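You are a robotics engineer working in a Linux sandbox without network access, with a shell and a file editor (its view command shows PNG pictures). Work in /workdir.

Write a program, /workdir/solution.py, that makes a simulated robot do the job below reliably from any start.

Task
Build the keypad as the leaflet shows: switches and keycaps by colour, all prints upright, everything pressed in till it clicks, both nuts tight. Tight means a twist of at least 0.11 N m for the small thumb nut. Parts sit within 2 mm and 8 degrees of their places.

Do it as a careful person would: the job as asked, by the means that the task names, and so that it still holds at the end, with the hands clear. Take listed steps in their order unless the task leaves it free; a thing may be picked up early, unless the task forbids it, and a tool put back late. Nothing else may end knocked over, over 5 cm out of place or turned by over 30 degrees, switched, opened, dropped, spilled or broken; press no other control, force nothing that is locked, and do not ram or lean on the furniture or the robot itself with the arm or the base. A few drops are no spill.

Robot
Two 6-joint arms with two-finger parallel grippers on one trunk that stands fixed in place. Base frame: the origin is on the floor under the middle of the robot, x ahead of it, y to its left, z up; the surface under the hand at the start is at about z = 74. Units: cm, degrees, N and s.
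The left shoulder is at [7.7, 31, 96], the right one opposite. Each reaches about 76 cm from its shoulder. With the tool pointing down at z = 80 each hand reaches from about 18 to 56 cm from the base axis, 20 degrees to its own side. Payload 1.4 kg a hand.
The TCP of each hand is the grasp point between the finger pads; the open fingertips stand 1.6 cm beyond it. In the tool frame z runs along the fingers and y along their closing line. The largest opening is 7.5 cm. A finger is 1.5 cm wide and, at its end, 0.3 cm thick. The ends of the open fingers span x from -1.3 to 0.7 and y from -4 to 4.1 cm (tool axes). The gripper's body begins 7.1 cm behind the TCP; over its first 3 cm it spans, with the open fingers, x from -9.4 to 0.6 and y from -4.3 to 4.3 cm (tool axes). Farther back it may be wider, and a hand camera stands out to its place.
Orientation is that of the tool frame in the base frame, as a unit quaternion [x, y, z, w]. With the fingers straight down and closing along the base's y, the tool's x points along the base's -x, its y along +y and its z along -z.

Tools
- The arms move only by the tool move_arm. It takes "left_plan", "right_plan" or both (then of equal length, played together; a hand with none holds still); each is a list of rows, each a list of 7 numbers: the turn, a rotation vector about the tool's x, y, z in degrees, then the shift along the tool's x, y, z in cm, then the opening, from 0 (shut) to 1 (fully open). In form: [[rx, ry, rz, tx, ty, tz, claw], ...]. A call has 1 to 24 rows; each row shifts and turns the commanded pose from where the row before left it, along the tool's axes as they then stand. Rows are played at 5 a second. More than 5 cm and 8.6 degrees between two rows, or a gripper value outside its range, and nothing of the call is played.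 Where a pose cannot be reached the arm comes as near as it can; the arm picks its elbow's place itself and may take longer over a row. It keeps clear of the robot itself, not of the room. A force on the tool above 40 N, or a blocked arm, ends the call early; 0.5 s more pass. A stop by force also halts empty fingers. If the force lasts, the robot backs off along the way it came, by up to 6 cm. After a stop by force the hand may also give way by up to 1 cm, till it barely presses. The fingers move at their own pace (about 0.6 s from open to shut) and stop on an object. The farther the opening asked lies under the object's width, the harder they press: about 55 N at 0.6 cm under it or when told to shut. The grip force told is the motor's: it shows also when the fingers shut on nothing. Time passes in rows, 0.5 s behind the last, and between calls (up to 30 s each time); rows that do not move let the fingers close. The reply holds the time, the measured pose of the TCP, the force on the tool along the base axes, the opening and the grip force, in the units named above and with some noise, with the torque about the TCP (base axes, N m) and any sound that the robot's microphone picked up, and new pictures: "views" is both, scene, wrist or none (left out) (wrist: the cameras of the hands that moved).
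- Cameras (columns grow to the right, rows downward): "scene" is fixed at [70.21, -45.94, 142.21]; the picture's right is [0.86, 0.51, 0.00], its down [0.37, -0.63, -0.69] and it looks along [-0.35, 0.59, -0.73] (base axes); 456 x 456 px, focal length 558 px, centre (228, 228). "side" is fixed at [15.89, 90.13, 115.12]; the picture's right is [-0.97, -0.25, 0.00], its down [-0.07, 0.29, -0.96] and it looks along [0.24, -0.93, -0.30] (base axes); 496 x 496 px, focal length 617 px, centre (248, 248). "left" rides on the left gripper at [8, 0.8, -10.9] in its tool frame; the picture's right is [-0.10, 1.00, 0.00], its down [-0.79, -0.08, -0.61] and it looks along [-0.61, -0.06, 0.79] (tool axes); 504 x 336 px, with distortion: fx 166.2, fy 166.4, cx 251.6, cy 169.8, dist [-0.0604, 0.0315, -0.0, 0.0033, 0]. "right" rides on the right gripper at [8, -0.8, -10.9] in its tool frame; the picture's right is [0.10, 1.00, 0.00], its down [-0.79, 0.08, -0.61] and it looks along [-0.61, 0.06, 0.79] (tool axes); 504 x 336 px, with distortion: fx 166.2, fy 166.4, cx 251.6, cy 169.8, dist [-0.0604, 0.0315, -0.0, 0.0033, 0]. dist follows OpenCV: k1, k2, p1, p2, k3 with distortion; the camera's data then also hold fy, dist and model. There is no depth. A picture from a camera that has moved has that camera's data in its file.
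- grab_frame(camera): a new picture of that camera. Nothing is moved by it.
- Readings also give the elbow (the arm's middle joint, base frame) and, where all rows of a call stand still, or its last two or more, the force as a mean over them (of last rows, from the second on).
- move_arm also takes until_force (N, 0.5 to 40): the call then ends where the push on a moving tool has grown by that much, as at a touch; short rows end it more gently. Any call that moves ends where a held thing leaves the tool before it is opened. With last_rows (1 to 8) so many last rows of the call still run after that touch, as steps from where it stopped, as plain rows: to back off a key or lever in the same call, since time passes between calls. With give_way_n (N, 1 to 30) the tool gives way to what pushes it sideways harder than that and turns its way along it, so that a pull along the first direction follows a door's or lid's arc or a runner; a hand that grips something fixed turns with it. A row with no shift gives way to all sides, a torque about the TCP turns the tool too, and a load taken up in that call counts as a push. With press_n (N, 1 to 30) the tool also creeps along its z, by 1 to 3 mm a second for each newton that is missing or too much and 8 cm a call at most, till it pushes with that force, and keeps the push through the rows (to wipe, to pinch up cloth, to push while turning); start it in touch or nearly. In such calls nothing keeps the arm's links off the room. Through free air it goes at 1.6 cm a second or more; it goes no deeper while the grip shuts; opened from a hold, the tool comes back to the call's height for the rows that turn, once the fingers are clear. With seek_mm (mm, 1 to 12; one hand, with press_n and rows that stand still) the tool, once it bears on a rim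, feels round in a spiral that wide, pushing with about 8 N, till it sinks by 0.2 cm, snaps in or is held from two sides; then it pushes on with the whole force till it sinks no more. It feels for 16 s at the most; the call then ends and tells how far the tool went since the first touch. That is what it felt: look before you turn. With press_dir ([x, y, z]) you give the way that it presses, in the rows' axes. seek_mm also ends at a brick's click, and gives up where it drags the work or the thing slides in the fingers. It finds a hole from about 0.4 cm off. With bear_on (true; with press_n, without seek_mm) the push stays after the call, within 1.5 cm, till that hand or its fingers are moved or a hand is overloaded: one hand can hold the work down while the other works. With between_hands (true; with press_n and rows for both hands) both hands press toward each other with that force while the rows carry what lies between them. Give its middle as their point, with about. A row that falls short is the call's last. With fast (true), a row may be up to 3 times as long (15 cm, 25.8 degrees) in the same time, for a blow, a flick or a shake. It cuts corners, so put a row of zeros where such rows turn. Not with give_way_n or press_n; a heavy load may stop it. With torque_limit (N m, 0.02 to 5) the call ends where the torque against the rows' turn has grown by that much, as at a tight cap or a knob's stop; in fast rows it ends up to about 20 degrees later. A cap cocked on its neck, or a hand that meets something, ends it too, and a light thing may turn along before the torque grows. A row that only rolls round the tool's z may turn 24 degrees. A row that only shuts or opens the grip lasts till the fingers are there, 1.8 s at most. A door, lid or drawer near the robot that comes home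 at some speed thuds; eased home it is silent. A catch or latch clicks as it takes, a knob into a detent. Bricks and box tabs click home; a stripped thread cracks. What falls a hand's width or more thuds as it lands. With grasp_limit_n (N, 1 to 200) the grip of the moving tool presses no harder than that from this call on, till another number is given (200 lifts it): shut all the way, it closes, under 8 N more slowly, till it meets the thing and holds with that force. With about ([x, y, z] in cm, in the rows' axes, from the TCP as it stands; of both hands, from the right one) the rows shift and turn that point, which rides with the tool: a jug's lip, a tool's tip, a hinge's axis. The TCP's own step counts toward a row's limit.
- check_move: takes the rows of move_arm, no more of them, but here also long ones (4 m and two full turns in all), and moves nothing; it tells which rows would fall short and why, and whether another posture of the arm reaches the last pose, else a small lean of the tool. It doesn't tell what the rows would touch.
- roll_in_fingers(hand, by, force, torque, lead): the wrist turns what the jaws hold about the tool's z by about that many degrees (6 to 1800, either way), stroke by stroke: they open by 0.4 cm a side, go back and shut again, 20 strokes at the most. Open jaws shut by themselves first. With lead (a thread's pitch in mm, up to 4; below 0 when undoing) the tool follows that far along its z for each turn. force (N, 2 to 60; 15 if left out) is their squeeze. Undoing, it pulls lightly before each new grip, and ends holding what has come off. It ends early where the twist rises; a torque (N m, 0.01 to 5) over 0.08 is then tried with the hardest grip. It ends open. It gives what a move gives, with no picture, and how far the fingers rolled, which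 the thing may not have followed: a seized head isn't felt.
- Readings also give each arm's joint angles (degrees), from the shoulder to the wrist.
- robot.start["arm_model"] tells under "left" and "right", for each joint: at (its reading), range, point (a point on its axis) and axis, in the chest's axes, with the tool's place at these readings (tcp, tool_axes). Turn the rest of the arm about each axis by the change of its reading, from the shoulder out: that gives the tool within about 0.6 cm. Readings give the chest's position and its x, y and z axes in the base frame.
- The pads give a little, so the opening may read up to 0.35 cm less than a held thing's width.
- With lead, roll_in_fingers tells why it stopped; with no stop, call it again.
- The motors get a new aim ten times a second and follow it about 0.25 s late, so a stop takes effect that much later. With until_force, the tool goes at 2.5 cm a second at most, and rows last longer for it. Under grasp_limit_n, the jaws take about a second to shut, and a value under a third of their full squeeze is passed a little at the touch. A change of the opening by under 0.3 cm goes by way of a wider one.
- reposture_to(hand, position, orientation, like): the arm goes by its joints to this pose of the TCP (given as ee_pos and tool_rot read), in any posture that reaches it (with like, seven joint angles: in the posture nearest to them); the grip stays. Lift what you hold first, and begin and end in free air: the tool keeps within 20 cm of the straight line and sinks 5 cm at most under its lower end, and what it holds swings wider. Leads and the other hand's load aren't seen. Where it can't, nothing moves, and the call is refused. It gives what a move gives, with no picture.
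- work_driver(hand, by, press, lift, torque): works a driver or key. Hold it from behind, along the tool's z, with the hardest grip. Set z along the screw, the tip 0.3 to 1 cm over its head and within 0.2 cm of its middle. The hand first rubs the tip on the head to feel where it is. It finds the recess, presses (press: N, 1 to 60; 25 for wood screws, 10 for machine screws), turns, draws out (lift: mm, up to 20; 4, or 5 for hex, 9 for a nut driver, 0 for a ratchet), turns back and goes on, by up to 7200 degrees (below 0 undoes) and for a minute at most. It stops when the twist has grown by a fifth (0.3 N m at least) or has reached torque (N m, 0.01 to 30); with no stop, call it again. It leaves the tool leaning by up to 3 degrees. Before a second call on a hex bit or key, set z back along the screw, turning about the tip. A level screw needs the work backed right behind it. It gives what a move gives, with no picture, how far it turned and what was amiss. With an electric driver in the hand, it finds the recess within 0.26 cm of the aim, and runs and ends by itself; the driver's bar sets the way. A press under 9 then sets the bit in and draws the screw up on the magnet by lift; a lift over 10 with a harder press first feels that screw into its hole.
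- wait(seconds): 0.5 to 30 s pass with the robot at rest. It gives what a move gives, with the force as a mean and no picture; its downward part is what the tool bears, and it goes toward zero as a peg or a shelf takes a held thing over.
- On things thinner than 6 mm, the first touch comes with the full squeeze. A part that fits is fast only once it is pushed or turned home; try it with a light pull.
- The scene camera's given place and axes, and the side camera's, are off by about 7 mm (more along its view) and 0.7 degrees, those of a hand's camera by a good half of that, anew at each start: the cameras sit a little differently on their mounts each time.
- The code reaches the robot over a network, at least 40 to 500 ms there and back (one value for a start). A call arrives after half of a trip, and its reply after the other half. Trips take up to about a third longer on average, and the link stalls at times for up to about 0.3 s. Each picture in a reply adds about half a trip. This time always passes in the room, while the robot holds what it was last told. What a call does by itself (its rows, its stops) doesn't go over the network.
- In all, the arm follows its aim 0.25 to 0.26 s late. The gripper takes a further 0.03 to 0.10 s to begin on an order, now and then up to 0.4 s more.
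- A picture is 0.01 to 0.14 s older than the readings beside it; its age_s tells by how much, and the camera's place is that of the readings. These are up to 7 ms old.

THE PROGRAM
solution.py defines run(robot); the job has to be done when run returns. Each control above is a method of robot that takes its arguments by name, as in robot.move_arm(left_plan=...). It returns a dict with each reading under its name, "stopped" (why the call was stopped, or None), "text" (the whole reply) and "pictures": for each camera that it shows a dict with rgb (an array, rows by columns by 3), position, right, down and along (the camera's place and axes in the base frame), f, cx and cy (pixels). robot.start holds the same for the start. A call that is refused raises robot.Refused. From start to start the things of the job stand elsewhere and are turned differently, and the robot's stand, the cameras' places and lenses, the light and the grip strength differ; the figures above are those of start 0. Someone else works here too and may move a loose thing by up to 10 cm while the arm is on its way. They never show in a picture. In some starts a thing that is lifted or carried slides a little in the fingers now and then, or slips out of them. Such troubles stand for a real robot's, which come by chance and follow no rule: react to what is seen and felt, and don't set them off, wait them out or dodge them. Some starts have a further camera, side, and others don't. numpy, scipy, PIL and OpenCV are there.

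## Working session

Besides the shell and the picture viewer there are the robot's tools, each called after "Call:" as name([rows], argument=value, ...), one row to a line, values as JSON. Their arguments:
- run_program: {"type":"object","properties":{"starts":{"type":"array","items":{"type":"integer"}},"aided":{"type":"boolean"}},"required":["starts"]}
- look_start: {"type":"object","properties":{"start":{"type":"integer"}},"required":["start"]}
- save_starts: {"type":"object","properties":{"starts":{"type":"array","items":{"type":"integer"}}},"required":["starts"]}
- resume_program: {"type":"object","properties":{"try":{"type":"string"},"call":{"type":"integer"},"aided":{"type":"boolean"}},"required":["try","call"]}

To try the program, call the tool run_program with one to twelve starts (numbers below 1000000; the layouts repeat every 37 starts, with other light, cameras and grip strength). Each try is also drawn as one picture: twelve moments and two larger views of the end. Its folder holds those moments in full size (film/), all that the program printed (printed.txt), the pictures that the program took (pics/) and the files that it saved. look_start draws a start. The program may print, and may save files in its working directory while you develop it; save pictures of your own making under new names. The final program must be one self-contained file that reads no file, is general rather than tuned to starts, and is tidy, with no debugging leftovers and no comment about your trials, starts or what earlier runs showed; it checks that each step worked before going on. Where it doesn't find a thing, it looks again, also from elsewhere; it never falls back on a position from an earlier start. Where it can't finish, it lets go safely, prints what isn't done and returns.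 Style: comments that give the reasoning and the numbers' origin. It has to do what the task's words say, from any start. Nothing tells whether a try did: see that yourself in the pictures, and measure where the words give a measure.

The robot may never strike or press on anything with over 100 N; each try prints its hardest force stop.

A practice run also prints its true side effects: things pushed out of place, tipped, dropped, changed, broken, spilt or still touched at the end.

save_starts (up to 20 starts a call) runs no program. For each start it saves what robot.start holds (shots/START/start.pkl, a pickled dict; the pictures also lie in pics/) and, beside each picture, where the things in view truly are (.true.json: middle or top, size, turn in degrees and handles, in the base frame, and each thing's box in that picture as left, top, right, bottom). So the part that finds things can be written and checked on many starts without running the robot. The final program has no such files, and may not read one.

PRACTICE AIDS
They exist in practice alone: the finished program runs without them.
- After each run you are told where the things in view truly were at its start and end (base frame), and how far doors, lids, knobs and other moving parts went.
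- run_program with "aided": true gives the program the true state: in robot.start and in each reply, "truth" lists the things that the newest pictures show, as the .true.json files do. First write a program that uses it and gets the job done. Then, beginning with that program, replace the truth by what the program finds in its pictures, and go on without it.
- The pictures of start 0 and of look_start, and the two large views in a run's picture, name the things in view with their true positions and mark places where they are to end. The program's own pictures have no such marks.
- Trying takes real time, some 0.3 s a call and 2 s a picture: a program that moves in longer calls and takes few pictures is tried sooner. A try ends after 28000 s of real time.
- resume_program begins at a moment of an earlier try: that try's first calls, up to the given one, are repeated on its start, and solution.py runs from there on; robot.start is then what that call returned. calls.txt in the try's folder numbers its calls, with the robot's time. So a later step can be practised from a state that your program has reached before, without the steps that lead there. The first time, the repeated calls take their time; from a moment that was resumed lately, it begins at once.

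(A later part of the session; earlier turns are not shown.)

```bash
cd /workdir; cat src/f_world.py src/fa_find.py
```

```text
# ---------------------------------------------------------------- what is where

UPRIGHT = np.array([0.002, 0.002, 1.0, 3.0, 3.0, 0.01])     # spread of a thing that stands on the table
ROUND = UPRIGHT * [1, 1, 0.001, 1, 1, 1]                    # of one whose turn does not show
ANYHOW = np.array([0.3, 0.3, 1.0, 3.0, 3.0, 1.5])           # and of one that may lie on something
SLIP = np.r_[np.full(3, 0.003), np.full(3, 0.07)]           # what the arm's model leaves unexplained


class Thing:
    """A part, the keypad, or a mere spot of colour. `first` is its pose before the newest sightings."""

    def __init__(self, kind, pose, colour=None, spread=None):
        self.kind, self.colour, self.shape = kind, colour, SHAPES.get(kind)
        self.name = f'{colour} {kind}' if kind in ('switch', 'cap') else kind
        self.spread = np.array(spread) if spread else {'board': ANYHOW, 'plate': ANYHOW, 'nut': ROUND, 'knob': ROUND}.get(kind, UPRIGHT)
        self.pose = self.first = pose
        self.votes = np.zeros(len(self.turns()))    # what the pictures say for each of its turns
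        self.sure, self.failures = False, []        # seen from near; the grasps that went wrong

    def turns(self):
        """The poses that differ from its own by the print alone."""
        step = {'cap': 90, 'display': 180, 'controller': 180}.get(self.kind, 360)
        return [self.pose * Pose(R=about_z(yaw)) for yaw in range(0, 360, step)]

    @property
    def upright(self):
        return self.turns()[np.argmax(self.votes)]


def lever(offset):
    """Carries a nudge about one point over to a point that far from it."""
    x, y, z = offset
    A = np.eye(6)
    A[3:, :3] = [[0, z, -y], [-z, 0, x], [y, -x, 0]]
    return A


def both(R):
    return np.kron(np.eye(2), R)


class Sighting:
    """A thing's pose as one picture tells it, kept in the camera's axes. info and pull are the
    curvature and the slope of the picture's evidence at that pose."""

    def __init__(self, shot, thing, pose, info, pull=np.zeros(6)):
        self.shot, self.thing, self.pose = shot, thing, shot.pose.inv() * pose
        B = both(shot.pose.R)
        info, pull = B.T @ info @ B, B.T @ pull
        # A thing that is a little bigger than thought looks like one that is a little nearer.
        ray = np.r_[0, 0, 0, self.pose.p]
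        share = info @ ray / (ray @ info @ ray + (0.002 if thing.kind in LONG_PARTS else 0.03) ** -2)
        self.info, self.pull = info - np.outer(share, info @ ray), pull - share * (ray @ pull)


class Map:
    """The arms' errors and the things' poses, estimated together (an iterated Kalman filter).
    The things are the marks by which the arms are calibrated, better with every picture."""

    def __init__(self, arms):
        self.arms, self.things = arms, []
        self.covariance = block_diag(*[block for arm in arms
                                       for block in (np.diag(Arm.SPREAD ** 2), arm.mount_covariance)])
        self.first = {arm: arm.errors.copy() for arm in arms}

    def places(self, shots=()):
        ends = np.cumsum([27] * len(self.arms) + [6] * (len(self.things) + len(shots)))
        return {key: np.arange(a, b) for key, a, b in zip([*self.arms, *self.things, *shots], [0, *ends], ends)}

    def add(self, thing):
        thing.first = thing.pose
        self.things.append(thing)
        self.covariance = block_diag(self.covariance, np.diag(thing.spread ** 2))

    def drop(self, thing):
        if thing in self.things:
            index = self.places()[thing]
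            self.covariance = np.delete(np.delete(self.covariance, index, 0), index, 1)
            self.things.remove(thing)

    def loosen(self, key, spread):
        """Allow that a thing has moved by about so much since it was last seen."""
        index = self.places()[key]
        self.covariance[index, index] += np.square(spread)

    def adjust(self, sightings, rounds=3, keep=False):
        """Move all estimates to agree with the sightings. keep: count these as known from now on."""
        shots = list(dict.fromkeys(s.shot for s in sightings))
        at, known = self.places(shots), len(self.covariance)
        prior = block_diag(np.linalg.inv(self.covariance), *[np.diag(SLIP ** -2)] * len(shots))
        for k in range(rounds):
            H, rates = prior.copy(), {shot: shot.locate() for shot in shots}
            g = prior @ np.concatenate([self.first[arm] - arm.errors for arm in self.arms]
                                       + [t.first.minus(t.pose) for t in self.things] + [-s.slip for s in shots])
            for s in sightings:
                J = both(s.shot.pose.R.T) @ np.c_[np.eye(6), -lever(s.thing.pose.p - s.shot.pose.p) @ rates[s.shot]]
                miss = s.pose.minus(s.shot.pose.inv() * s.thing.pose)
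                misfit = max(0.0, miss @ s.info @ miss + 2 * miss @ s.pull)
                weight = 1 / (1 + misfit / (20 * 4 ** (rounds - 1 - k)))      # false sightings fade out
                index = np.r_[at[s.thing], at[s.shot.arm], at[s.shot]]
                H[np.ix_(index, index)] += weight * J.T @ s.info @ J
                g[index] += weight * J.T @ (s.info @ miss + s.pull)
            step = np.linalg.solve(H, g)
            for arm in self.arms:
                arm.errors += step[at[arm]]
            for thing in self.things:
                thing.pose = thing.pose.nudged(step[at[thing]])
            for shot in shots:
                shot.slip = shot.slip + step[at[shot]]
        for shot in shots:
            shot.locate()
        if keep:
            self.covariance = np.linalg.inv(H)[:known, :known]
            self.first = {arm: arm.errors.copy() for arm in self.arms}
            for thing in self.things:
                thing.first = thing.pose


# ---------------------------------------------------------------- a first calibration, by spots of colour

def table_colour(shots):
    """The table's colour to one camera: the commonest colour in the middle of the work space."""
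    grid = np.array([(x, y, TABLE) for x in np.arange(30, 56, 0.7) for y in np.arange(-18, 22, 0.7)])
    colours = np.log(5 + np.vstack([sample(cv2.blur(shot.rgb, (3, 3)), pixels[None])[0][shot.clear(pixels, 3)]
                                    for shot in shots for pixels in [shot.project(grid)]]).clip(0))
    centre = np.median(colours, 0)
    for radius in (0.15, 0.1, 0.07):
        off = colours - centre
        centre = np.median(colours[np.linalg.norm(off - 0.7 * off.mean(1, keepdims=True), axis=1) < radius], 0)
    return np.exp(centre) - 5


def tints(colours):
    """Two numbers for hue and saturation and one for brightness, of colours that were divided
    by the table's. The 0.15 keeps the grain of dark things from counting as colour."""
    r, g, b = np.moveaxis(colours, -1, 0)
    level = (r + g + b) / 3 + 0.15
    return np.stack([(r - g) / 2 ** 0.5 / level, (r + g - 2 * b) / 6 ** 0.5 / level, np.log(level / 1.15)], -1)


def spots(shot):
    """(pixel, hue) of the small coloured patches that stand alone on the table."""
    tint = tints(cv2.GaussianBlur(shot.colours, (0, 0), 0.8))
    strength = np.hypot(tint[..., 0], tint[..., 1])
    found = []
    for outline in cv2.findContours((strength > 0.2).astype(np.uint8), cv2.RETR_EXTERNAL, cv2.CHAIN_APPROX_NONE)[0]:
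        outline = outline[:, 0].astype(float)
        if not 12 < len(outline) < 150 or not shot.clear(outline, 2.5).all():
            continue
        middle = cv2.convexHull(outline.astype(np.float32))
        moments = cv2.moments(middle)
        middle = np.array([moments['m10'], moments['m01']]) / max(moments['m00'], 1e-6)
        sides = cv2.minAreaRect(shot.on_level(outline, SPOT_HEIGHT)[:, :2].astype(np.float32))[1]
        around = sample(tint, (middle + 1.9 * (outline - middle))[None])[0]
        on_table = (np.hypot(around[:, 0], around[:, 1]) < 0.08) & (abs(around[:, 2] + 0.1) < 0.35)
        if 1.2 < min(sides) and max(sides) < 3.6 and on_table.mean() > 0.6 and shot.rays(middle)[0, 2] < -0.55:
            hue = sample(tint, (middle + 0.6 * (outline - middle))[None])[0, :, :2].mean(0)
            found.append((middle, unit(hue)))
    return found


SPOT_HEIGHT = TABLE + 0.55


def calibrate(arms, shots):
    """Bring the arms' errors down to a few millimetres, by matching spots from picture to picture."""
    world, sightings = Map(arms), []
    seen = {shot: spots(shot) for shot in shots}

    def match(shot, slack):
        shot.locate()
        if not seen[shot]:
            return []
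        pixels, hues = map(np.array, zip(*seen[shot]))
        places, marks = shot.on_level(pixels, SPOT_HEIGHT), list(world.things)
        offsets = np.array([m.pose.p for m in marks]).reshape(1, -1, 3) - places[:, None]
        offsets[hues @ np.array([m.colour for m in marks]).reshape(-1, 2).T < 0.95] = 99
        # An arm that is 6 degrees off shifts all spots alike, by up to 3 cm: the pairs vote on that shift.
        shifts = np.vstack([np.zeros(3), offsets[np.linalg.norm(offsets, axis=2) < slack]])
        apart = np.linalg.norm(offsets - shifts[:, None, None], axis=3)
        votes = np.exp(-apart.min(2, initial=9) ** 2).sum(1) - 0.15 * np.linalg.norm(shifts, axis=1)
        found = []
        for place, hue, distances in zip(places, hues, apart[np.argmax(votes)]):
            if distances.min(initial=9) < 0.6 + 0.2 * slack:
                mark = marks[np.argmin(distances)]
            else:
                mark = Thing('spot', Pose(place + shifts[np.argmax(votes)]), hue, [1, 1, 1, 5, 5, 0.15])
                world.add(mark)
            ray = place - shot.pose.p
            across = (np.eye(3) - np.outer(unit(ray), unit(ray))) / (0.004 * norm(ray)) ** 2
            found.append(Sighting(shot, mark, Pose(place), block_diag(np.zeros((3, 3)), across)))
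        return found

    for shot in shots:
        sightings += match(shot, 6.0)
        world.adjust(sightings)
    for mark in list(world.things):
        world.drop(mark)
    sightings = [s for shot in shots for s in match(shot, 1.0)]
    world.adjust(sightings)
    for mark in list(world.things):
        world.drop(mark)
    return world


# ---------------------------------------------------------------- finding the parts

CELL = 0.15                                     # cm per pixel of a top view
CORNER, CELLS = np.array([12.0, -45.0]), (440, 600)     # it covers all that either hand can reach


def fuse(shots, points, sharpness=6):
    """The colours at an array of points, as a mean that favours near and steep views, and its weight."""
    total, weights = np.zeros(points.shape, np.float32), np.full(points.shape[:2], 1e-12, np.float32)
    for shot in shots:
        seen = shot.pose.inv()(points).astype(np.float32)
        pixels = shot.pixels(seen)
        height = shot.pose.p[2] - points[..., 2]
        nearness = np.sum(seen * seen, -1) ** -0.5
        weight = shot.clear(pixels, 2.5) * (seen[..., 2] > 3) * (height * nearness) ** sharpness * (20 * nearness) ** 2
        total += sample(shot.colours, pixels) * weight[..., None]
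        weights += weight
    return total / weights[..., None], weights


def top_view(shots, z):
    cells = np.moveaxis(np.indices(CELLS), 0, -1)
    colours, weights = fuse(shots, np.dstack([CORNER + CELL * cells, np.full(CELLS, z)]))
    colours[weights < 0.003] = 1
    return colours


def best_views(shots, pose, shape, n):
    """The n pictures that show most of a thing, most finely."""
    corners = pose(shape.corners())

    def worth(shot):
        seen = shot.pose.inv()(corners)
        clear = shot.clear(shot.pixels(seen), 2) & (seen[:, 2] > 3)
        return clear.mean() ** 3 * (shot.pose.p[2] - pose.p[2]) / norm(shot.pose.p - pose.p) ** 2.5
    worths = [worth(shot) for shot in shots]
    return [shots[k] for k in np.argsort(worths)[::-1][:n] if worths[k] > 0.15 * max(worths)]


def peaks(scores, least, apart, n):
    """(score, cell) of the n highest local maxima."""
    top = (scores > least) & (scores == ndimage.maximum_filter(scores, int(apart / CELL)))
    return sorted(zip(scores[top], map(tuple, np.argwhere(top))), reverse=True)[:n]


def oblongs(view):
    """Poses of the clearest outlines of the keypad's size in a top view, each either way round.
    Edges count by the square of their complex direction, so clutter sums to nothing."""
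    smooth = cv2.GaussianBlur(np.log(view.clip(0.02) + 0.15), (0, 0), 1.0)
    slopes = np.gradient(smooth, axis=0) + 1j * np.gradient(smooth, axis=1)
    edges = np.sum(slopes ** 2, 2) / (np.sum(abs(slopes) ** 2, 2) + 0.03 ** 2)
    edges = fft.fft2(ndimage.gaussian_filter(edges, 1.3).astype(np.complex64))
    outline = mark(rectangle(0, 0, 0, LENGTH + 0.4, WIDTH)).samples
    yaws, scores = np.arange(0, 180, 3), []
    for yaw in yaws:
        template = np.zeros(CELLS, np.complex64)
        cells = np.round(outline[:, :3] @ about_z(yaw).T / CELL).astype(int)
        template[cells[:, 0], cells[:, 1]] = -(outline[:, 3:6] @ about_z(yaw).T @ [1, 1j, 0]) ** 2 / len(cells)
        scores.append(fft.ifft2(edges * np.conj(fft.fft2(template))).real)
    best = np.argmax(scores, 0)
    return [standing(*CORNER + CELL * np.array(cell), yaws[best[cell]] + flip)
            for _, cell in peaks(np.max(scores, 0), 0.15, 3.0, 10) for flip in (0, 180)]


def greenness(view, pose):
    """The part of a long part's face that is green in a top view."""
    points = pose([(x, y, 0) for x in np.arange(-7, 7.1, 0.5) for y in (-2, -1, 0, 1, 2)])
    tint = tints(sample(view, ((points[None, :, :2] - CORNER) / CELL)[..., ::-1]))[0]
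    return np.mean(tint[:, 0] < -0.08)


def stud_glint(shots, pose):
    """How much brighter than the dark floor the base's two studs are in the pictures."""
    points = pose([[(x + dx, y, z) for z in (2.0, 2.4, 2.8, 3.1)] for x, y in STUDS for dx in (-0.1, 0.1, -0.8 * np.sign(x))])
    level = np.log(fuse(shots, points, 2)[0].sum(2) + 0.1).mean(1).reshape(2, 3)
    return float(np.mean(level[:, :2].max(1) - level[:, 2]))


def find_long(shots, thing, taken):
    """The pose of the base, the board or the plate (None if it does not show).
    The top view is sharp at one height only, so the heights of a rest and of the table are tried."""
    loose = thing.spread is ANYHOW
    best = (0.5, None)
    for z in (TABLE + 1.5, TABLE + 0.5):
        view = top_view(shots, z)
        for guess in oblongs(view):
            if any(norm((guess.p - other.p)[:2]) < 3 for other in taken) \
                    or (greenness(view, guess) > 0.7) != (thing.colour == 'green'):
                continue
            guess = guess.raised((z - TABLE - 0.4) * loose)
            views = best_views(shots, guess, thing.shape, 4)
            fit = Fit(views, thing.shape, guess, [0.15, 0.15, 0.1, 1, 1, 0.7] if loose else [0.004, 0.004, 0.1, 1, 1, 0.05], 9)
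            fit = Fit(views, thing.shape, fit.pose, [0.1, 0.1, 0.1, 1, 1, 0.5] if loose else [0.004, 0.004, 0.1, 1, 1, 0.05], 4.5)
            if fit.pose.tilt < 30 and -0.5 < fit.pose.p[2] - TABLE < (2.5 if loose else 0.5) and fit.count > 40:
                score = fit.share + (0.5 * np.clip(stud_glint(views, fit.pose), -0.3, 0.3) if thing.colour == 'black' else 0)
                best = max(best, (score, fit.pose), key=lambda found: found[0])
        if best[0] > 0.65:
            break
    return best[1]


def likeness(tint, colour):
    """1 where a tint is that of a paint; toward 0 elsewhere. Gloss and shade change the
    saturation and the brightness much, the hue little."""
    wanted = tints(np.array(PAINT[colour]))
    strength, off = norm(wanted[:2]), tint - wanted
    along, across = (off[..., :2] @ about_z(np.degrees(np.arctan2(*wanted[1::-1])))[:2, :2]).T
    dark = wanted[2] < -0.7
    return np.exp(-(along.T / (0.04 + 0.06 * dark + 0.35 * strength)) ** 2 - (across.T / (0.035 + 0.06 * dark + 0.08 * strength)) ** 2
                  - (off[..., 2] / (0.22 if colour == 'white' else 0.4)) ** 2)


def ring_mean(image, inner, outer):
    reach = int(outer / CELL)
    distance = CELL * np.hypot(*np.mgrid[-reach:reach + 1, -reach:reach + 1])
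    ring = ((distance >= inner) & (distance <= outer)).astype(np.float32)
    return cv2.filter2D(image.astype(np.float32), -1, ring / ring.sum())


def patches(tint, kind, colour):
    """Places in a top view with a patch of a part's colour and size, and mostly table round it."""
    table = np.exp(-(np.hypot(tint[..., 0], tint[..., 1]) / 0.06) ** 2 - ((tint[..., 2] + 0.1) / 0.45) ** 4)
    own = likeness(tint, colour)
    size, inner, outer = (1.1, 2.2, 2.8) if kind in WINDOWS else (0.8, 1.3, 1.9)
    scores = (ring_mean(own, 0, size) - ring_mean(own, inner, outer)).clip(0) * ring_mean(table, inner, outer)
    return [(score, CORNER + CELL * np.array(cell)) for score, cell in peaks(scores, 0.06, 2.0, 6)]


FACE_STEP = 0.04        # cm per pixel of a straightened face


def face_match(shot, thing, pose):
    """How well a part's top in one picture correlates with its drawing, allowing a shift of 0.16 cm."""
    height, half, drawing = face(thing.kind, thing.colour)
    nx, ny = (np.array(half) / FACE_STEP).astype(int) + 4
    x, y = np.meshgrid(FACE_STEP * np.arange(-nx, nx + 1), FACE_STEP * np.arange(-ny, ny + 1))
    pixels = shot.project(pose(np.dstack([x, y, np.full(x.shape, height)])))
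    if not shot.clear(pixels[4:-4, 4:-4], 0.5).all():
        return None
    canvas = np.full(x.shape, np.mean(PAINT[thing.colour]), np.float32)
    for outline, paint in drawing:
        corners = np.round((outline[:, :2] / FACE_STEP + [nx, ny]) * 16).astype(np.int32)
        cv2.fillPoly(canvas, [corners], float(np.mean(PAINT[paint])), shift=4)
    # The lens blurs by about a pixel: stretch that as the view is stretched.
    spread = np.linalg.inv(np.stack([pixels[ny, nx + 1] - pixels[ny, nx], pixels[ny + 1, nx] - pixels[ny, nx]], 1))
    offsets = np.moveaxis(np.mgrid[-10:11, -10:11][::-1], 0, -1) @ np.linalg.inv(spread).T
    blur = np.exp(-0.5 * np.sum(offsets ** 2, -1) / 0.85 ** 2).astype(np.float32)
    canvas = cv2.filter2D(canvas, -1, blur / blur.sum(), borderType=cv2.BORDER_REPLICATE)
    seen = sample(shot.rgb, pixels).mean(2)
    return float(cv2.matchTemplate(seen, canvas[4:-4, 4:-4], cv2.TM_CCOEFF_NORMED).max())


def vote(shot, thing, turns):
    """Add a picture's evidence on which way a print points: the log likelihood of each correlation,
    weighted more than by the number of pixels, as blur misleads in far pictures."""
    matches = [face_match(shot, thing, pose) for pose in turns] if len(turns) > 1 else [None]
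    if None not in matches:
        ray = shot.pose.p - turns[0].p
        pixels = shot.focal[0] ** 2 * (ray @ turns[0].R[:, 2]) / norm(ray) ** 3
        thing.votes -= (pixels / 100) ** 1.5 * np.log(1 - np.clip(matches, 0, 0.97) ** 2)


# Edge share times face match that a part of each kind reaches as a rule.
USUAL = {'nut': 0.85, 'display': 0.72, 'controller': 0.57, 'switch': 0.65, 'cap': 0.88, 'knob': 0.7}
SYMMETRY = {'cap': 90, 'switch': 90, 'display': 180, 'controller': 180, 'nut': 0, 'knob': 0}     # of the outline


def identify(shots, place):
    """(score, thing): the small part that best explains the pictures at a place. 1 is a usual score."""
    views = best_views(shots, standing(*place), SHAPES['cap'], 3)
    ring = np.array([circle(*place, TABLE + 1.1, r) for r in (0.45, 0.6)])
    tint = tints(np.median(fuse(views, ring)[0].reshape(-1, 3), 0))
    fitting = {colour: likeness(tint, colour) for _, colour in SMALL_PARTS}
    best = (0.0, None)
    for kind, colour in dict.fromkeys(SMALL_PARTS):
        if fitting[colour] < 0.15 * max(fitting.values()):
            continue
        thing, period = Thing(kind, Pose(), colour), SYMMETRY[kind]
        fit = max((Fit(views, thing.shape, standing(*place, yaw), [1e-3, 1e-3, 0.3 if period else 1e-3, 0.4, 0.4, 0.03], 4.5)
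                   for yaw in range(0, period or 1, 30)), key=lambda fit: fit.count)
        thing.pose = standing(*fit.pose.p[:2], fit.pose.yaw)
        match = max(np.mean([m for shot in views for m in [face_match(shot, thing, pose)] if m is not None] or [0])
                    for pose in thing.turns())
        score = fit.share * match / USUAL[kind] / (0.8 if colour == 'white' else 1) \
            * (fitting[colour] / max(fitting.values())) ** 0.2
        best = max(best, (score, thing), key=lambda found: found[0])
    return best


def find_small(shots, wanted, known):
    """(score, thing) for all that looks like one of the wanted (kind, colour), best first."""
    tint = tints(top_view(shots, TABLE + 1.1))
    candidates = sorted((patch for kind, colour in dict.fromkeys(wanted) for patch in patches(tint, kind, colour)),
                        key=lambda patch: -patch[0])
    taken, found = [thing.pose.p[:2] for thing in known if thing.kind in SYMMETRY], []
    covered = joined(thing.shape.at(thing.pose) for thing in known if thing.kind not in SYMMETRY)
    for _, place in candidates:
        if all(norm(place - other) > 1.2 for other in taken) \
                and not covered.hides(np.array([[*place, TABLE]]), np.array([*place, TABLE + 20]))[0]:
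            taken.append(place)
            found.append(identify(shots, place))
    return sorted((f for f in found if f[1] and (f[1].kind, f[1].colour) in wanted), key=lambda f: -f[0])
```

```bash
cd /workdir; cat src/fb_terrain.py src/g_plan.py src/h_bench.py
```

```text
# ---------------------------------------------------------------- room for the hands

class Terrain:
    """An upper bound on the height of all that stands on the table, known or not.
    A point is free when some picture shows the bare table, or a known thing, behind it."""

    STEP = 0.4
    LEVELS = TABLE + np.array([0, 0.7, 1.4, 2.2, 3, 4, 5.5, 7, 9, 11])
    TALL = TABLE + 25

    def __init__(self):
        x, y = (np.arange(a, a + n * CELL, self.STEP) for a, n in zip(CORNER, CELLS))
        self.points = np.stack(np.meshgrid(x, y, self.LEVELS, indexing='ij'), -1).astype(np.float32)
        self.votes = np.zeros(self.points.shape[:3], np.float32)
        self.bound = self.likely = self.roof = np.full(self.votes.shape[:2], TABLE + 9)

    def carve(self, shot, things):
        """Let a picture vote. Shaded white passes for the table at times, so it takes a fifth of the
        votes to free a point. What lies behind a known thing gets no vote."""
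        tint = tints(cv2.blur(shot.colours, (3, 3)))
        bare = (np.hypot(tint[..., 0], tint[..., 1]) < 0.05) & (abs(tint[..., 2] + 0.15) < 0.3)
        floor = np.where(bare, TABLE, self.TALL).astype(np.float32)     # per pixel: down to where its ray is free
        for corners in sorted((t.pose(c) for t in things for _, _, c in t.shape.bodies), key=lambda c: c[:, 2].max()):
            if shot.pose.inv()(corners)[:, 2].min() > 2:
                outline = cv2.convexHull(np.round(shot.project(corners)).astype(np.int32))
                cv2.fillConvexPoly(floor, outline, corners[:, 2].max())
                cv2.polylines(floor, [outline], True, corners[:, 2].max(), 3)
        floor = cv2.dilate(floor, np.ones((3, 3)))
        seen = (self.points - shot.pose.p.astype(np.float32)) @ shot.pose.R.astype(np.float32)
        near = (seen[..., 2] > 2) & (np.linalg.norm(seen, axis=3) < 2.6 * (shot.pose.p[2] - self.points[..., 2]))
        u, v = np.clip(np.round(shot.pixels(seen[near])), 0, np.array(floor.shape[::-1]) - 1).astype(int).T
        vote = 4.0 * (floor[v, u] <= self.points[near][:, 2] + 0.01) - (floor[v, u] == self.TALL)
        self.votes[near] += vote * (shot.clearance[v, u] > 4)
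        carved = np.where(self.votes > 0, self.LEVELS, self.TALL).min(2)
        # Short of the table's near edge there is only the robot, which keeps clear of itself.
        self.edge = self.points[np.argmax(np.mean(carved == TABLE, 1) > 0.2), 0, 0, 0]
        self.bound = np.where(self.points[..., 0, 0] < self.edge + 1.5, TABLE, carved)
        # Nothing is ever seen behind the leaflet, which leans back: a slope of 58 degrees stands for it.
        inward = self.STEP * ndimage.distance_transform_edt(self.bound > TABLE + 1.5)
        self.likely = np.minimum(self.bound, TABLE + 2 + 1.6 * inward)
        self.roof = ndimage.maximum_filter(np.maximum(self.likely, np.minimum(self.bound, TABLE + 11)), 13)

    def cells(self, points):
        cells = np.clip(np.round((points[..., :2] - CORNER) / self.STEP), 0, np.array(self.bound.shape) - 1)
        return tuple(np.moveaxis(cells.astype(int), -1, 0))

    def depths(self, points):
        """How far each point lies under the bound, and under the likely height."""
        return self.bound[self.cells(points)] - points[:, 2], self.likely[self.cells(points)] - points[:, 2]

    def room(self, points, things):
        """How far each point is from all that is not bare table."""
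        taken = ((self.bound > TABLE) | (self.points[..., 0, 0] < self.edge + 2)).astype(np.uint8)
        for thing in things:
            rows, columns = self.cells(thing.pose(thing.shape.corners()))
            cv2.fillConvexPoly(taken, cv2.convexHull(np.c_[columns, rows].astype(np.int32)), 1)
        return self.STEP * ndimage.distance_transform_edt(taken == 0)[self.cells(points)]

    def lift(self, points):
        """How far these points of a hand have to rise to pass over everything, with a margin of 2.5 cm
        to the sides and 1.2 cm below. Nothing but the leaflets is taller than 11 cm."""
        return max(0, np.max(self.roof[self.cells(points)] + 1.2 - points[:, 2]))


# ---------------------------------------------------------------- choosing a grasp

# tips: the fingertips' height above the part's foot when it is held, such that they clear the plate.
# length, width: along its x and y. step: degrees between the ways the jaws may close on it.
# symmetry: the least turn that makes no difference. rim, seat: the height of its foot above the table
# when it just misses its place, and when it is in. play: by how much it may be off and still go in.
Spec = namedtuple('Spec', 'tips length width step symmetry rim seat play')
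SPECS = {'board': Spec(-0.17, 16.8, 5.6, 180, 360, 3.25, 1.77, 0.10),
         'plate': Spec(0.0, 16.8, 5.6, 180, 360, 3.25, 2.0, 0.10),
         'nut': Spec(0.25, 1.6, 1.6, 30, 30, 3.32, 2.9, 0.06),
         'display': Spec(0.75, 3.9, 1.85, 90, 360, 2.42, 1.92, 0.07),
         'controller': Spec(0.75, 3.4, 1.75, 90, 360, 2.42, 1.92, 0.06),
         'switch': Spec(0.6, 1.55, 1.55, 90, 90, 2.42, 1.95, 0.09),
         'cap': Spec(0.2, 1.8, 1.8, 90, 360, 3.45, 3.1, 0.12),
         'knob': Spec(0.4, 1.95, 1.95, 30, 30, 3.85, 2.9, 0.12)}
LEANS = (0, 8, -8, 16, -16, 24, 32, 39)     # at more than that the back of the finger meets the table
HOVER = 2.5             # the hand looks from so far above a grasp
SPARE = 1.4             # and opens so much wider than the part


def hand_points(opening):
    """Points on the fingers, the gripper's body (from the task) and the camera, in tool axes."""
    outline = np.vstack([np.linspace(a, b, 4, endpoint=False) for a, b in zip(FINGER, FINGER[1:])])
    outline = np.vstack([outline, outline[outline[:, 0] < 0] + [0, 0.25, 0], outline * [1, 0, 1]])
    body = [(x, y, -7.1) for x in np.linspace(-9.4, 0.6, 8) for y in np.linspace(-4.3, 4.3, 7)]
    camera = [(x, y, -9.0) for x in (4, 6, 8, 10) for y in (-2.5, 0, 2.5)]
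    return np.vstack([finger(outline, opening, -1), finger(outline, opening, 1), body, camera])


def gap(points, shape):
    """The least distance from the points to a shape's bodies (a lower bound; below 0 inside)."""
    return min(((points @ normals.T - offsets).max(1).min() for normals, offsets, _ in shape.bodies), default=9.0)


class Grasp:
    """A way to hold a part: the jaws are turned by `heading` about the part's upright, lean by `lean`
    about their closing line, and stand `along` cm off its middle. `tool` is their pose in its frame."""

    def __init__(self, arm, kind, heading, lean, along=0.0):
        spec = SPECS[kind]
        self.arm, self.heading, self.lean, self.along = arm, heading, lean, along
        self.width = spec.width if heading % 180 == 0 else spec.length
        self.opening = min(FULL_OPENING, self.width + SPARE)
        R = about_z(heading) @ about_y(-lean) @ DOWN
        # The tip's middle is at tool x = 0.15; a lean brings one of its corners, 0.55 off, down.
        self.tool = Pose([along, 0, spec.tips + 0.55 * abs(np.sin(np.radians(lean)))] - R @ [0.15, 0, TIP], R)

    def at(self, pose):
        """The tool's pose for the part at `pose`, raised if the fingers would be under the table."""
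        tool = pose * self.tool
        return tool.raised(max(0, TABLE - tool(hand_points(self.width))[:, 2].min()))


class Planner:
    """Weighs the ways to carry one part to its place, by a cost in which 1 is a slight drawback."""

    def __init__(self, arms, terrain, thing, others):
        self.arms, self.terrain, self.thing, self.others = arms, terrain, thing, others
        self.spec = SPECS[thing.kind]
        self.verdicts = {}

    def strain(self, grasp, pose, spare=SPARE):
        """How awkward a grasp is with the part at a pose and the jaws that much wider than it."""
        tool = grasp.at(pose)
        joints = grasp.arm.solve(tool.raised(HOVER))[1]
        if joints is None or abs(joints[5]) > 112 or joints[2] < 20:
            return np.inf
        points = tool(hand_points(grasp.width + spare))
        room = gap(points, joined(t.shape.at(t.pose) for t in self.others if norm(t.pose.p - pose.p) < 20))
        bound, likely = self.terrain.depths(points[points[:, 2] > TABLE + 0.05])
        return (max(0, 60 - joints[2]) / 20) ** 2 + (max(0, abs(joints[5]) - 85) / 25) ** 2 \
            + (max(0, 0.15 - room) / 0.1) ** 2 + 25 * np.mean(bound > 0) + (max(0, likely.max() - 1) / 0.4) ** 2

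    def allowed(self, grasp, pose):
        key = grasp, pose
        if key not in self.verdicts:
            tool = grasp.at(pose)
            self.verdicts[key] = grasp.arm.solve(tool)[0] and grasp.arm.allows(tool.raised(HOVER), tool)
        return self.verdicts[key]

    def options(self, pose, spare, weight):
        """(cost, grasp) of all that reaches the part at a pose, the cheapest first. A lean costs, as it
        flattens the camera's view and lets the wrist give way."""
        offsets = (0, -3.5, 3.5) if self.thing.kind in LONG_PARTS else (0,)
        found = []
        for arm, lean, along, heading in product(self.arms, LEANS, offsets, range(0, 360, self.spec.step)):
            if norm((pose.p - arm.shoulder)[:2]) < 60 + lean / 3:
                grasp = Grasp(arm, self.thing.kind, heading, lean, along)
                found.append((self.strain(grasp, pose, spare) + weight * ((lean / 20) ** 2 + abs(lean) / 40)
                              + abs(along) / 5 + 2 * self.thing.failures.count((arm, heading, lean, along)), grasp))
        return sorted((option for option in found if option[0] < np.inf), key=lambda option: option[0])

    def spots(self, *arms):
        """Poses in which the part could stand free on the table, handy for these arms, the best first."""
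        places = self.terrain.points[::4, ::4, 0].reshape(-1, 3).astype(float)
        cost = sum(((np.hypot(*(places - arm.shoulder)[:, :2].T) - 38) / 6) ** 2 for arm in arms) \
            + (np.maximum(0, 32 - places[:, 0]) / 4) ** 2 + (np.maximum(0, abs(places[:, 1]) - 22) / 4) ** 2
        outline = [(x * self.spec.length / 2, y * self.spec.width / 2, 0) for x in np.linspace(-1, 1, 13) for y in (-1, 0, 1)]
        found = []
        for yaw in range(0, 360, 30):
            room = self.terrain.room(places[:, None] + outline @ about_z(yaw).T, self.others).min(1)
            total = cost + np.where(room > 0.5, (np.maximum(0, 2.6 - room) / 0.6) ** 2, np.inf)
            found += [(total[k], standing(*places[k, :2], yaw)) for k in np.argsort(total)[:3] if total[k] < np.inf]
        return sorted(found, key=lambda spot: spot[0])

    def spot(self, grasp, then=None):
        """Where to set the part down from a grasp, so that another one suits it there."""
        grasps = [g for g in (grasp, then) if g]
        spots = [(0.2 * cost + sum(self.strain(g, pose) for g in grasps), pose)
                 for cost, pose in self.spots(*[g.arm for g in grasps])]
        return next((pose for cost, pose in sorted(spots, key=lambda spot: spot[0])
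                     if cost < np.inf and all(self.allowed(g, pose) for g in grasps)), None)

    def plan(self, target):
        """(grasp, pose, final): how to pick the part up, where to put it, and whether that is the target.
        The pose may differ from the target by a turn that the part's symmetry allows."""
        source = self.thing.upright
        picks = self.options(source, SPARE, 0.3)
        places = self.options(target, 0.6, 1.0)
        regrasp = 6 if self.thing.kind in LONG_PARTS else 2.5       # the cost of setting it down in between
        plans = [(s + t + regrasp * (not direct), a, b, direct) for s, a in picks for t, b in places
                 for direct in [(a.arm, a.lean, a.along) == (b.arm, b.lean, b.along)
                                and (a.heading - b.heading) % self.spec.symmetry == 0]]
        tries = 0
        for cost, a, b, direct in sorted(plans, key=lambda plan: plan[0]):
            if (direct or tries < 4) and self.allowed(a, source) and self.allowed(b, target):
                say('  plan', self.thing.name, 'cost', float(cost), a.arm.name, a.heading, a.lean, a.along, 'direct' if direct else ('via', b.arm.name, b.heading, b.lean, b.along))  #D
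                if direct:
                    return a, target * Pose(R=about_z(b.heading - a.heading)), True
                tries += 1
                spot = self.spot(a, b)
                if spot:
                    return a, spot, False
        raise Trouble(f'no hand can bring the {self.thing.name} to its place')


# ---------------------------------------------------------------- moving about and looking

CRUISE = TABLE + 8.7    # with the TCP so high, a held part passes 2 cm over the finished keypad
# Where each hand first looks from: x, y toward its own side, z, roll and lean. The postures differ
# widely, so that the joints' errors can be told apart.
SURVEY = [(30, 26, 91, 0, 0), (44, 23, 90, 70, 0), (46, 12, 87, -80, 0), (41, 3, 87, 0, 0),
          (31, 5, 87, 75, 0), (36, 12, 86, -20, 24), (27, 15, 89, -60, 0)]


class Bench:
    """The two arms at the table, and what they know of it."""

    def __init__(self, robot):
        self.arms = [Arm(robot, 'left'), Arm(robot, 'right')]
        self.terrain, self.world, self.busy = Terrain(), None, None
        self.pad = Thing('base', Pose(), 'black')       # it takes on the shape of all that is put on it
        self.wanted = [('board', 'green'), ('plate', 'white'), *SMALL_PARTS]    # the parts that lie about
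        self.clues, self.covered, self.decoys = [], [], []      # where things were lost, hidden or falsely found

    def travel(self, arm, goal, opening=None, load=np.zeros((0, 3))):
        """Go up, across and down to a pose. load: the corners of a held part, in tool axes.
        The way across goes by the joints, so it stays within reach."""
        if self.busy not in (None, arm):
            self.park(self.busy)
        self.busy = arm
        arm.rebase()
        if opening:
            arm.claw = opening / FULL_OPENING
        hand = np.vstack([hand_points(FULL_OPENING), load])

        def lift(pose):
            return max(0, min(max(CRUISE - pose.p[2], self.terrain.lift(pose(hand))), TABLE + 17 - pose.p[2]))
        first, last = (arm.reach(arm.leant(pose.raised(lift(pose)))) for pose in (arm.tool, goal))
        path = np.linspace(first, last, 2 + int(np.max(abs(last - first) / [10, 8, 10, 14, 14, 18])))
        for joints in path[1:-1]:
            told, J = arm.chain.forward(joints)
            joints[1] += lift(arm.corrected(told, joints)[0]) / J[5, 1]
        across = [arm.chain.forward(joints)[0] for joints in path]
        down = between(across[-1], arm.chain.forward(arm.reach(goal))[0], 2.5)
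        if not arm.follow(between(arm.aim, across[0], 3.5) + across + across[-1:] + down, fast=True):
            raise Trouble(f'the {arm.name} arm was stopped on its way')

    def park(self, arm):
        self.busy = None
        self.travel(arm, Pose([24, 38 * arm.side, 94], DOWN), FULL_OPENING)
        self.busy = None

    def survey(self):
        """Look over the table with both hands, calibrate them by that, and list what lies there."""
        for arm in self.arms:
            self.park(arm)
        shots = []
        for arm in self.arms:
            for x, y, z, roll, lean in SURVEY:
                p = np.array([x, arm.side * y, z])
                R = about_z(arm.bearing(p)) @ about_y(-lean) @ about_z(arm.side * roll) @ DOWN
                with suppress(Trouble):
                    self.travel(arm, arm.leant(Pose(p, R)))
                shots.append(arm.shoot())
            own = shots[-len(SURVEY):]
            share = arm.find_mount(own)
            say('mount', arm.name, share)  #D
            arm.table_colour = table_colour(own)
            for shot in own:
                shot.locate()
                shot.mask_gripper()
        # The views of the middle go first, as they share the most spots.
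        self.world = calibrate(self.arms, [shots[k + first] for first in (0, 7) for k in (3, 4, 5, 2, 1, 6, 0)])
        self.adopt(shots)
        self.update(shots)

    def sight(self, shot, thing, reach, load):
        """The fit of a known thing in a picture, if it shows well there."""
        long = thing.kind in LONG_PARTS
        seen = shot.pose.inv()(thing.pose.p)
        if norm(seen) > 2.8 * (shot.pose.p[2] - TABLE) or not (long or seen[2] > 3 and shot.clear(shot.pixels(seen), 0)):
            return None
        others = joined(t.shape.hiding().at(t.pose) for t in self.world.things if t is not thing
                        and norm(t.pose.p - thing.pose.p) < 5 + 9 * long + 9 * (t.kind in LONG_PARTS))
        fit = Fit([shot], thing.shape, thing.pose, np.minimum(thing.spread, [0.03, 0.03, 0.1, 0.4, 0.4, 0.2])
                  + [0.003, 0.003, 0, 0, 0, 0.05], reach, others + load)
        if long: shot.long[thing.kind] = (round(fit.share, 2), fit.count)  #D
        return fit if fit.share > 0.45 and (fit.count > 40 if long else fit.in_view > 0.5) else None

    def update(self, shots, load=NOTHING):
        """Bring the map up to date with new pictures. Tells which things they show."""
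        for shot in shots: shot.long = {}  #D
        for reach in (6, 2):
            fits = [(shot, thing, self.sight(shot, thing, reach, load)) for shot in shots for thing in self.world.things]
            fits = [(shot, thing, fit) for shot, thing, fit in fits if fit]
            self.world.adjust([Sighting(shot, thing, fit.pose, fit.info, fit.pull) for shot, thing, fit in fits],
                              keep=reach == 2)
        for shot, thing, fit in fits:
            if fit.in_view > 0.9:
                vote(shot, thing, thing.turns())
        for shot in shots:
            self.terrain.carve(shot, self.world.things)
            keep(self, shot, fits)  #D
        return [thing for _, thing, _ in fits]

    def look(self, arm, thing=None, load=NOTHING):
        """Take a picture, above all of one thing. Returns it, and whether that thing is where it was."""
        shot = arm.shoot()
        for other in self.world.things:
            # Anything may have been nudged; the thing in question is to follow this picture alone.
            self.world.loosen(other, np.minimum(other.spread, [0.01, 0.01, 0.02, 0.15, 0.15, 0.05])
                              * (other.spread > 0.01) * (1 if other is thing else 0.1))
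        shown = self.update([shot], load)
        arm.slip = shot.slip
        return shot, thing in shown

    def view(self, place, roll=0, height=CRUISE, thing=None):
        """Look at a place from above, with the nearer hand if it can."""
        for arm in sorted(self.arms, key=lambda arm: norm(place[:2] - arm.shoulder[:2])):
            outward = about_z(arm.bearing(np.r_[place[:2], 0]))
            p = arm.shoulder + outward[:, 0] * np.clip(norm(place[:2] - arm.shoulder[:2]) - 4, 27, 54)
            pose = Pose([max(p[0], 28), p[1], height], outward @ about_z(roll) @ DOWN)
            with suppress(Trouble):
                pose = arm.leant(pose.raised(min(8, self.terrain.lift(pose(hand_points(FULL_OPENING))))))
                if arm.allows(pose):
                    self.travel(arm, pose, FULL_OPENING)
                    break
        return self.look(self.busy or self.arms[0], thing)

    def missing(self):
        missing = list(self.wanted)
        for thing in self.world.things:
            if thing is not self.pad:
                missing.remove((thing.kind, thing.colour))
        return missing

    def adopt(self, shots):
        """Add to the map what some new pictures show of the things that are missing."""
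        long = [Thing(kind, Pose(), colour) for kind, colour in self.missing()[::-1] if kind in LONG_PARTS]
        for thing in long + [self.pad] * (self.pad not in self.world.things):
            pose = find_long(shots, thing, [t.pose for t in self.world.things if t.kind in LONG_PARTS
                                            and (t is not self.pad or len(shots) > 3)])
            say('  adopt', thing.name, pose and ps(pose))  #D
            if pose:
                thing.pose = pose if thing is not self.pad else standing(*pose.p[:2], pose.yaw)
                thing.sure = True
                self.world.add(thing)
        small = [part for part in self.missing() if part[0] not in LONG_PARTS]
        for score, thing in find_small(shots, small, self.world.things) if small else ():
            decoy = any(name == thing.name and norm(p - thing.pose.p) < 1.5 for name, p in self.decoys)
            if score > (0.75 if decoy else 0.4) and (thing.kind, thing.colour) in self.missing():
                thing.sure = score > 0.8
                self.world.add(thing)
                if len(shots) < 14 or score < 0.8: say('  adopt', thing.name, ps(thing.pose), float(score))  #D
        if len(shots) == 14: say('  missing', self.missing())  #D

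    def confirm(self, thing, shot, shown):
        """Is the thing what and where it was taken to be? If not, the map is put right by this picture."""
        if shown and thing.kind not in LONG_PARTS:
            score, found = identify([shot], thing.pose.p[:2])
            say('  identify', thing.name, '->', found and found.name, float(score), 'votes', thing.votes)  #D
            shown = score > 0.35 and (found.name == thing.name or score < 0.6)
        if not shown:
            say('  NOT THERE', thing.name, ps(thing.pose), shot.long)  #D
            self.world.drop(thing)
            self.clues.insert(0, thing.pose.p)
            self.decoys.append((thing.name, thing.pose.p))
            self.adopt([shot])
        thing.sure = shown or thing.sure and thing in self.world.things
        return thing in self.world.things and shown

    def search(self, place, turn=0):
        self.adopt([self.view(place, turn + roll, CRUISE + 3)[0] for roll in (-35, 35)])

    def find(self, kind, colour, near):
        """A thing of this kind, the nearest to a point. If none is known, look where things were last
        seen, then over the whole table, and once more from other sides."""
        grid = [np.array([self.terrain.edge + x, y * side]) for side, ys in ((1, (8, 26)), (-1, (26, 8)))
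                for y in ys for x in (10, 28, 42)[::1 if y == 8 else -1]]
        for place, turn in [*product(self.clues[:2] + self.covered, [0]), *product(grid, [0]), *product(grid, [50]), (None, 0)]:
            for _ in range(4):
                known = [t for t in self.world.things if t.kind == kind and (t is self.pad or t.colour == colour)]
                thing = min(known, key=lambda t: norm(t.pose.p - near) + 50 * (not t.sure), default=None)
                if thing and (thing.sure or self.confirm(thing, *self.view(thing.pose.p, thing=thing))):
                    return thing
            if place is not None:
                say('  search', kind, colour, place, turn)  #D
                self.search(place, turn)
        raise NotFound(f'the {colour} {kind} is nowhere to be seen')
```

Call:
run_program(starts=[15], aided=true)

```text
start 15: the program ran to its end; ended at 290 s after 653 calls; force stops 0; side effects: none; picture: runs/021_start15/film.png
truly, at the start (base frame, cm): keypad base middle [41.0, -2.2, 75.7], turned -90.0 degrees; keypad circuit board middle [27.7, 7.4, 76.2], turned -81.0 degrees; switch plate middle [29.3, -12.7, 75.4], turned -96.0 degrees; small thumb nut middle [56.5, 7.9, 74.5], turned -74.0 degrees; black knob middle [23.9, 18.9, 74.7], turned -78.0 degrees; small thumb nut middle [48.0, -16.8, 74.5], turned 115.0 degrees; black knob middle [54.5, -23.8, 74.7], turned -69.0 degrees; blue display module middle [56.1, -8.4, 74.6], turned 72.0 degrees; purple controller module middle [53.5, 2.7, 74.8], turned -84.0 degrees; blue key switch middle [52.5, 15.1, 74.8], turned -92.0 degrees; blue keycap middle [51.5, -5.8, 74.5], turned -174.0 degrees; green key switch middle [37.5, 11.6, 74.8], turned -26.0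 degrees; green keycap middle [54.1, -13.8, 74.5], turned -106.0 degrees; yellow key switch middle [51.5, 19.4, 74.8], turned -38.0 degrees; yellow keycap middle [38.0, -14.3, 74.5], turned 73.0 degrees; orange key switch middle [47.5, -2.3, 74.8], turned -116.0 degrees
truly, at the end (base frame, cm): keypad base middle [41.0, -2.2, 75.7], turned -90.0 degrees; keypad circuit board middle [41.0, -2.1, 76.8], turned -90.0 degrees; switch plate middle [41.0, -2.1, 76.2], turned -90.0 degrees; small thumb nut middle [56.5, 7.9, 74.5], turned -74.0 degrees; black knob middle [23.9, 18.9, 74.7], turned -78.0 degrees; small thumb nut middle [48.0, -16.8, 74.5], turned 115.0 degrees; black knob middle [54.5, -23.8, 74.7], turned -69.0 degrees; blue display module middle [56.1, -8.4, 74.6], turned 72.0 degrees; purple controller module middle [53.5, 2.7, 74.8], turned -84.0 degrees; blue key switch middle [52.5, 15.1, 74.8], turned -92.0 degrees; blue keycap middle [51.5, -5.8, 74.5], turned -174.0 degrees; green key switch middle [37.5, 11.6, 74.8], turned -26.0 degrees; green keycap middle [54.1, -13.8, 74.5], turned -106.0 degrees; yellow key switch middle [51.5, 19.4, 74.8], turned -38.0 degrees; yellow keycap middle [38.0, -14.3, 74.5], turned 73.0 degrees; orange key switch middle [47.5, -2.3, 74.8], turned -116.0 degrees
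Not finished: the navy display would not go in: no hand can bring the display to its place. Still to do: brass nut, brass nut, navy display, purple controller, blue switch, green switch, yellow switch, orange switch, red switch, white switch, blue cap, green cap, yellow cap, orange cap, red cap, white cap, black knob, black knob
```

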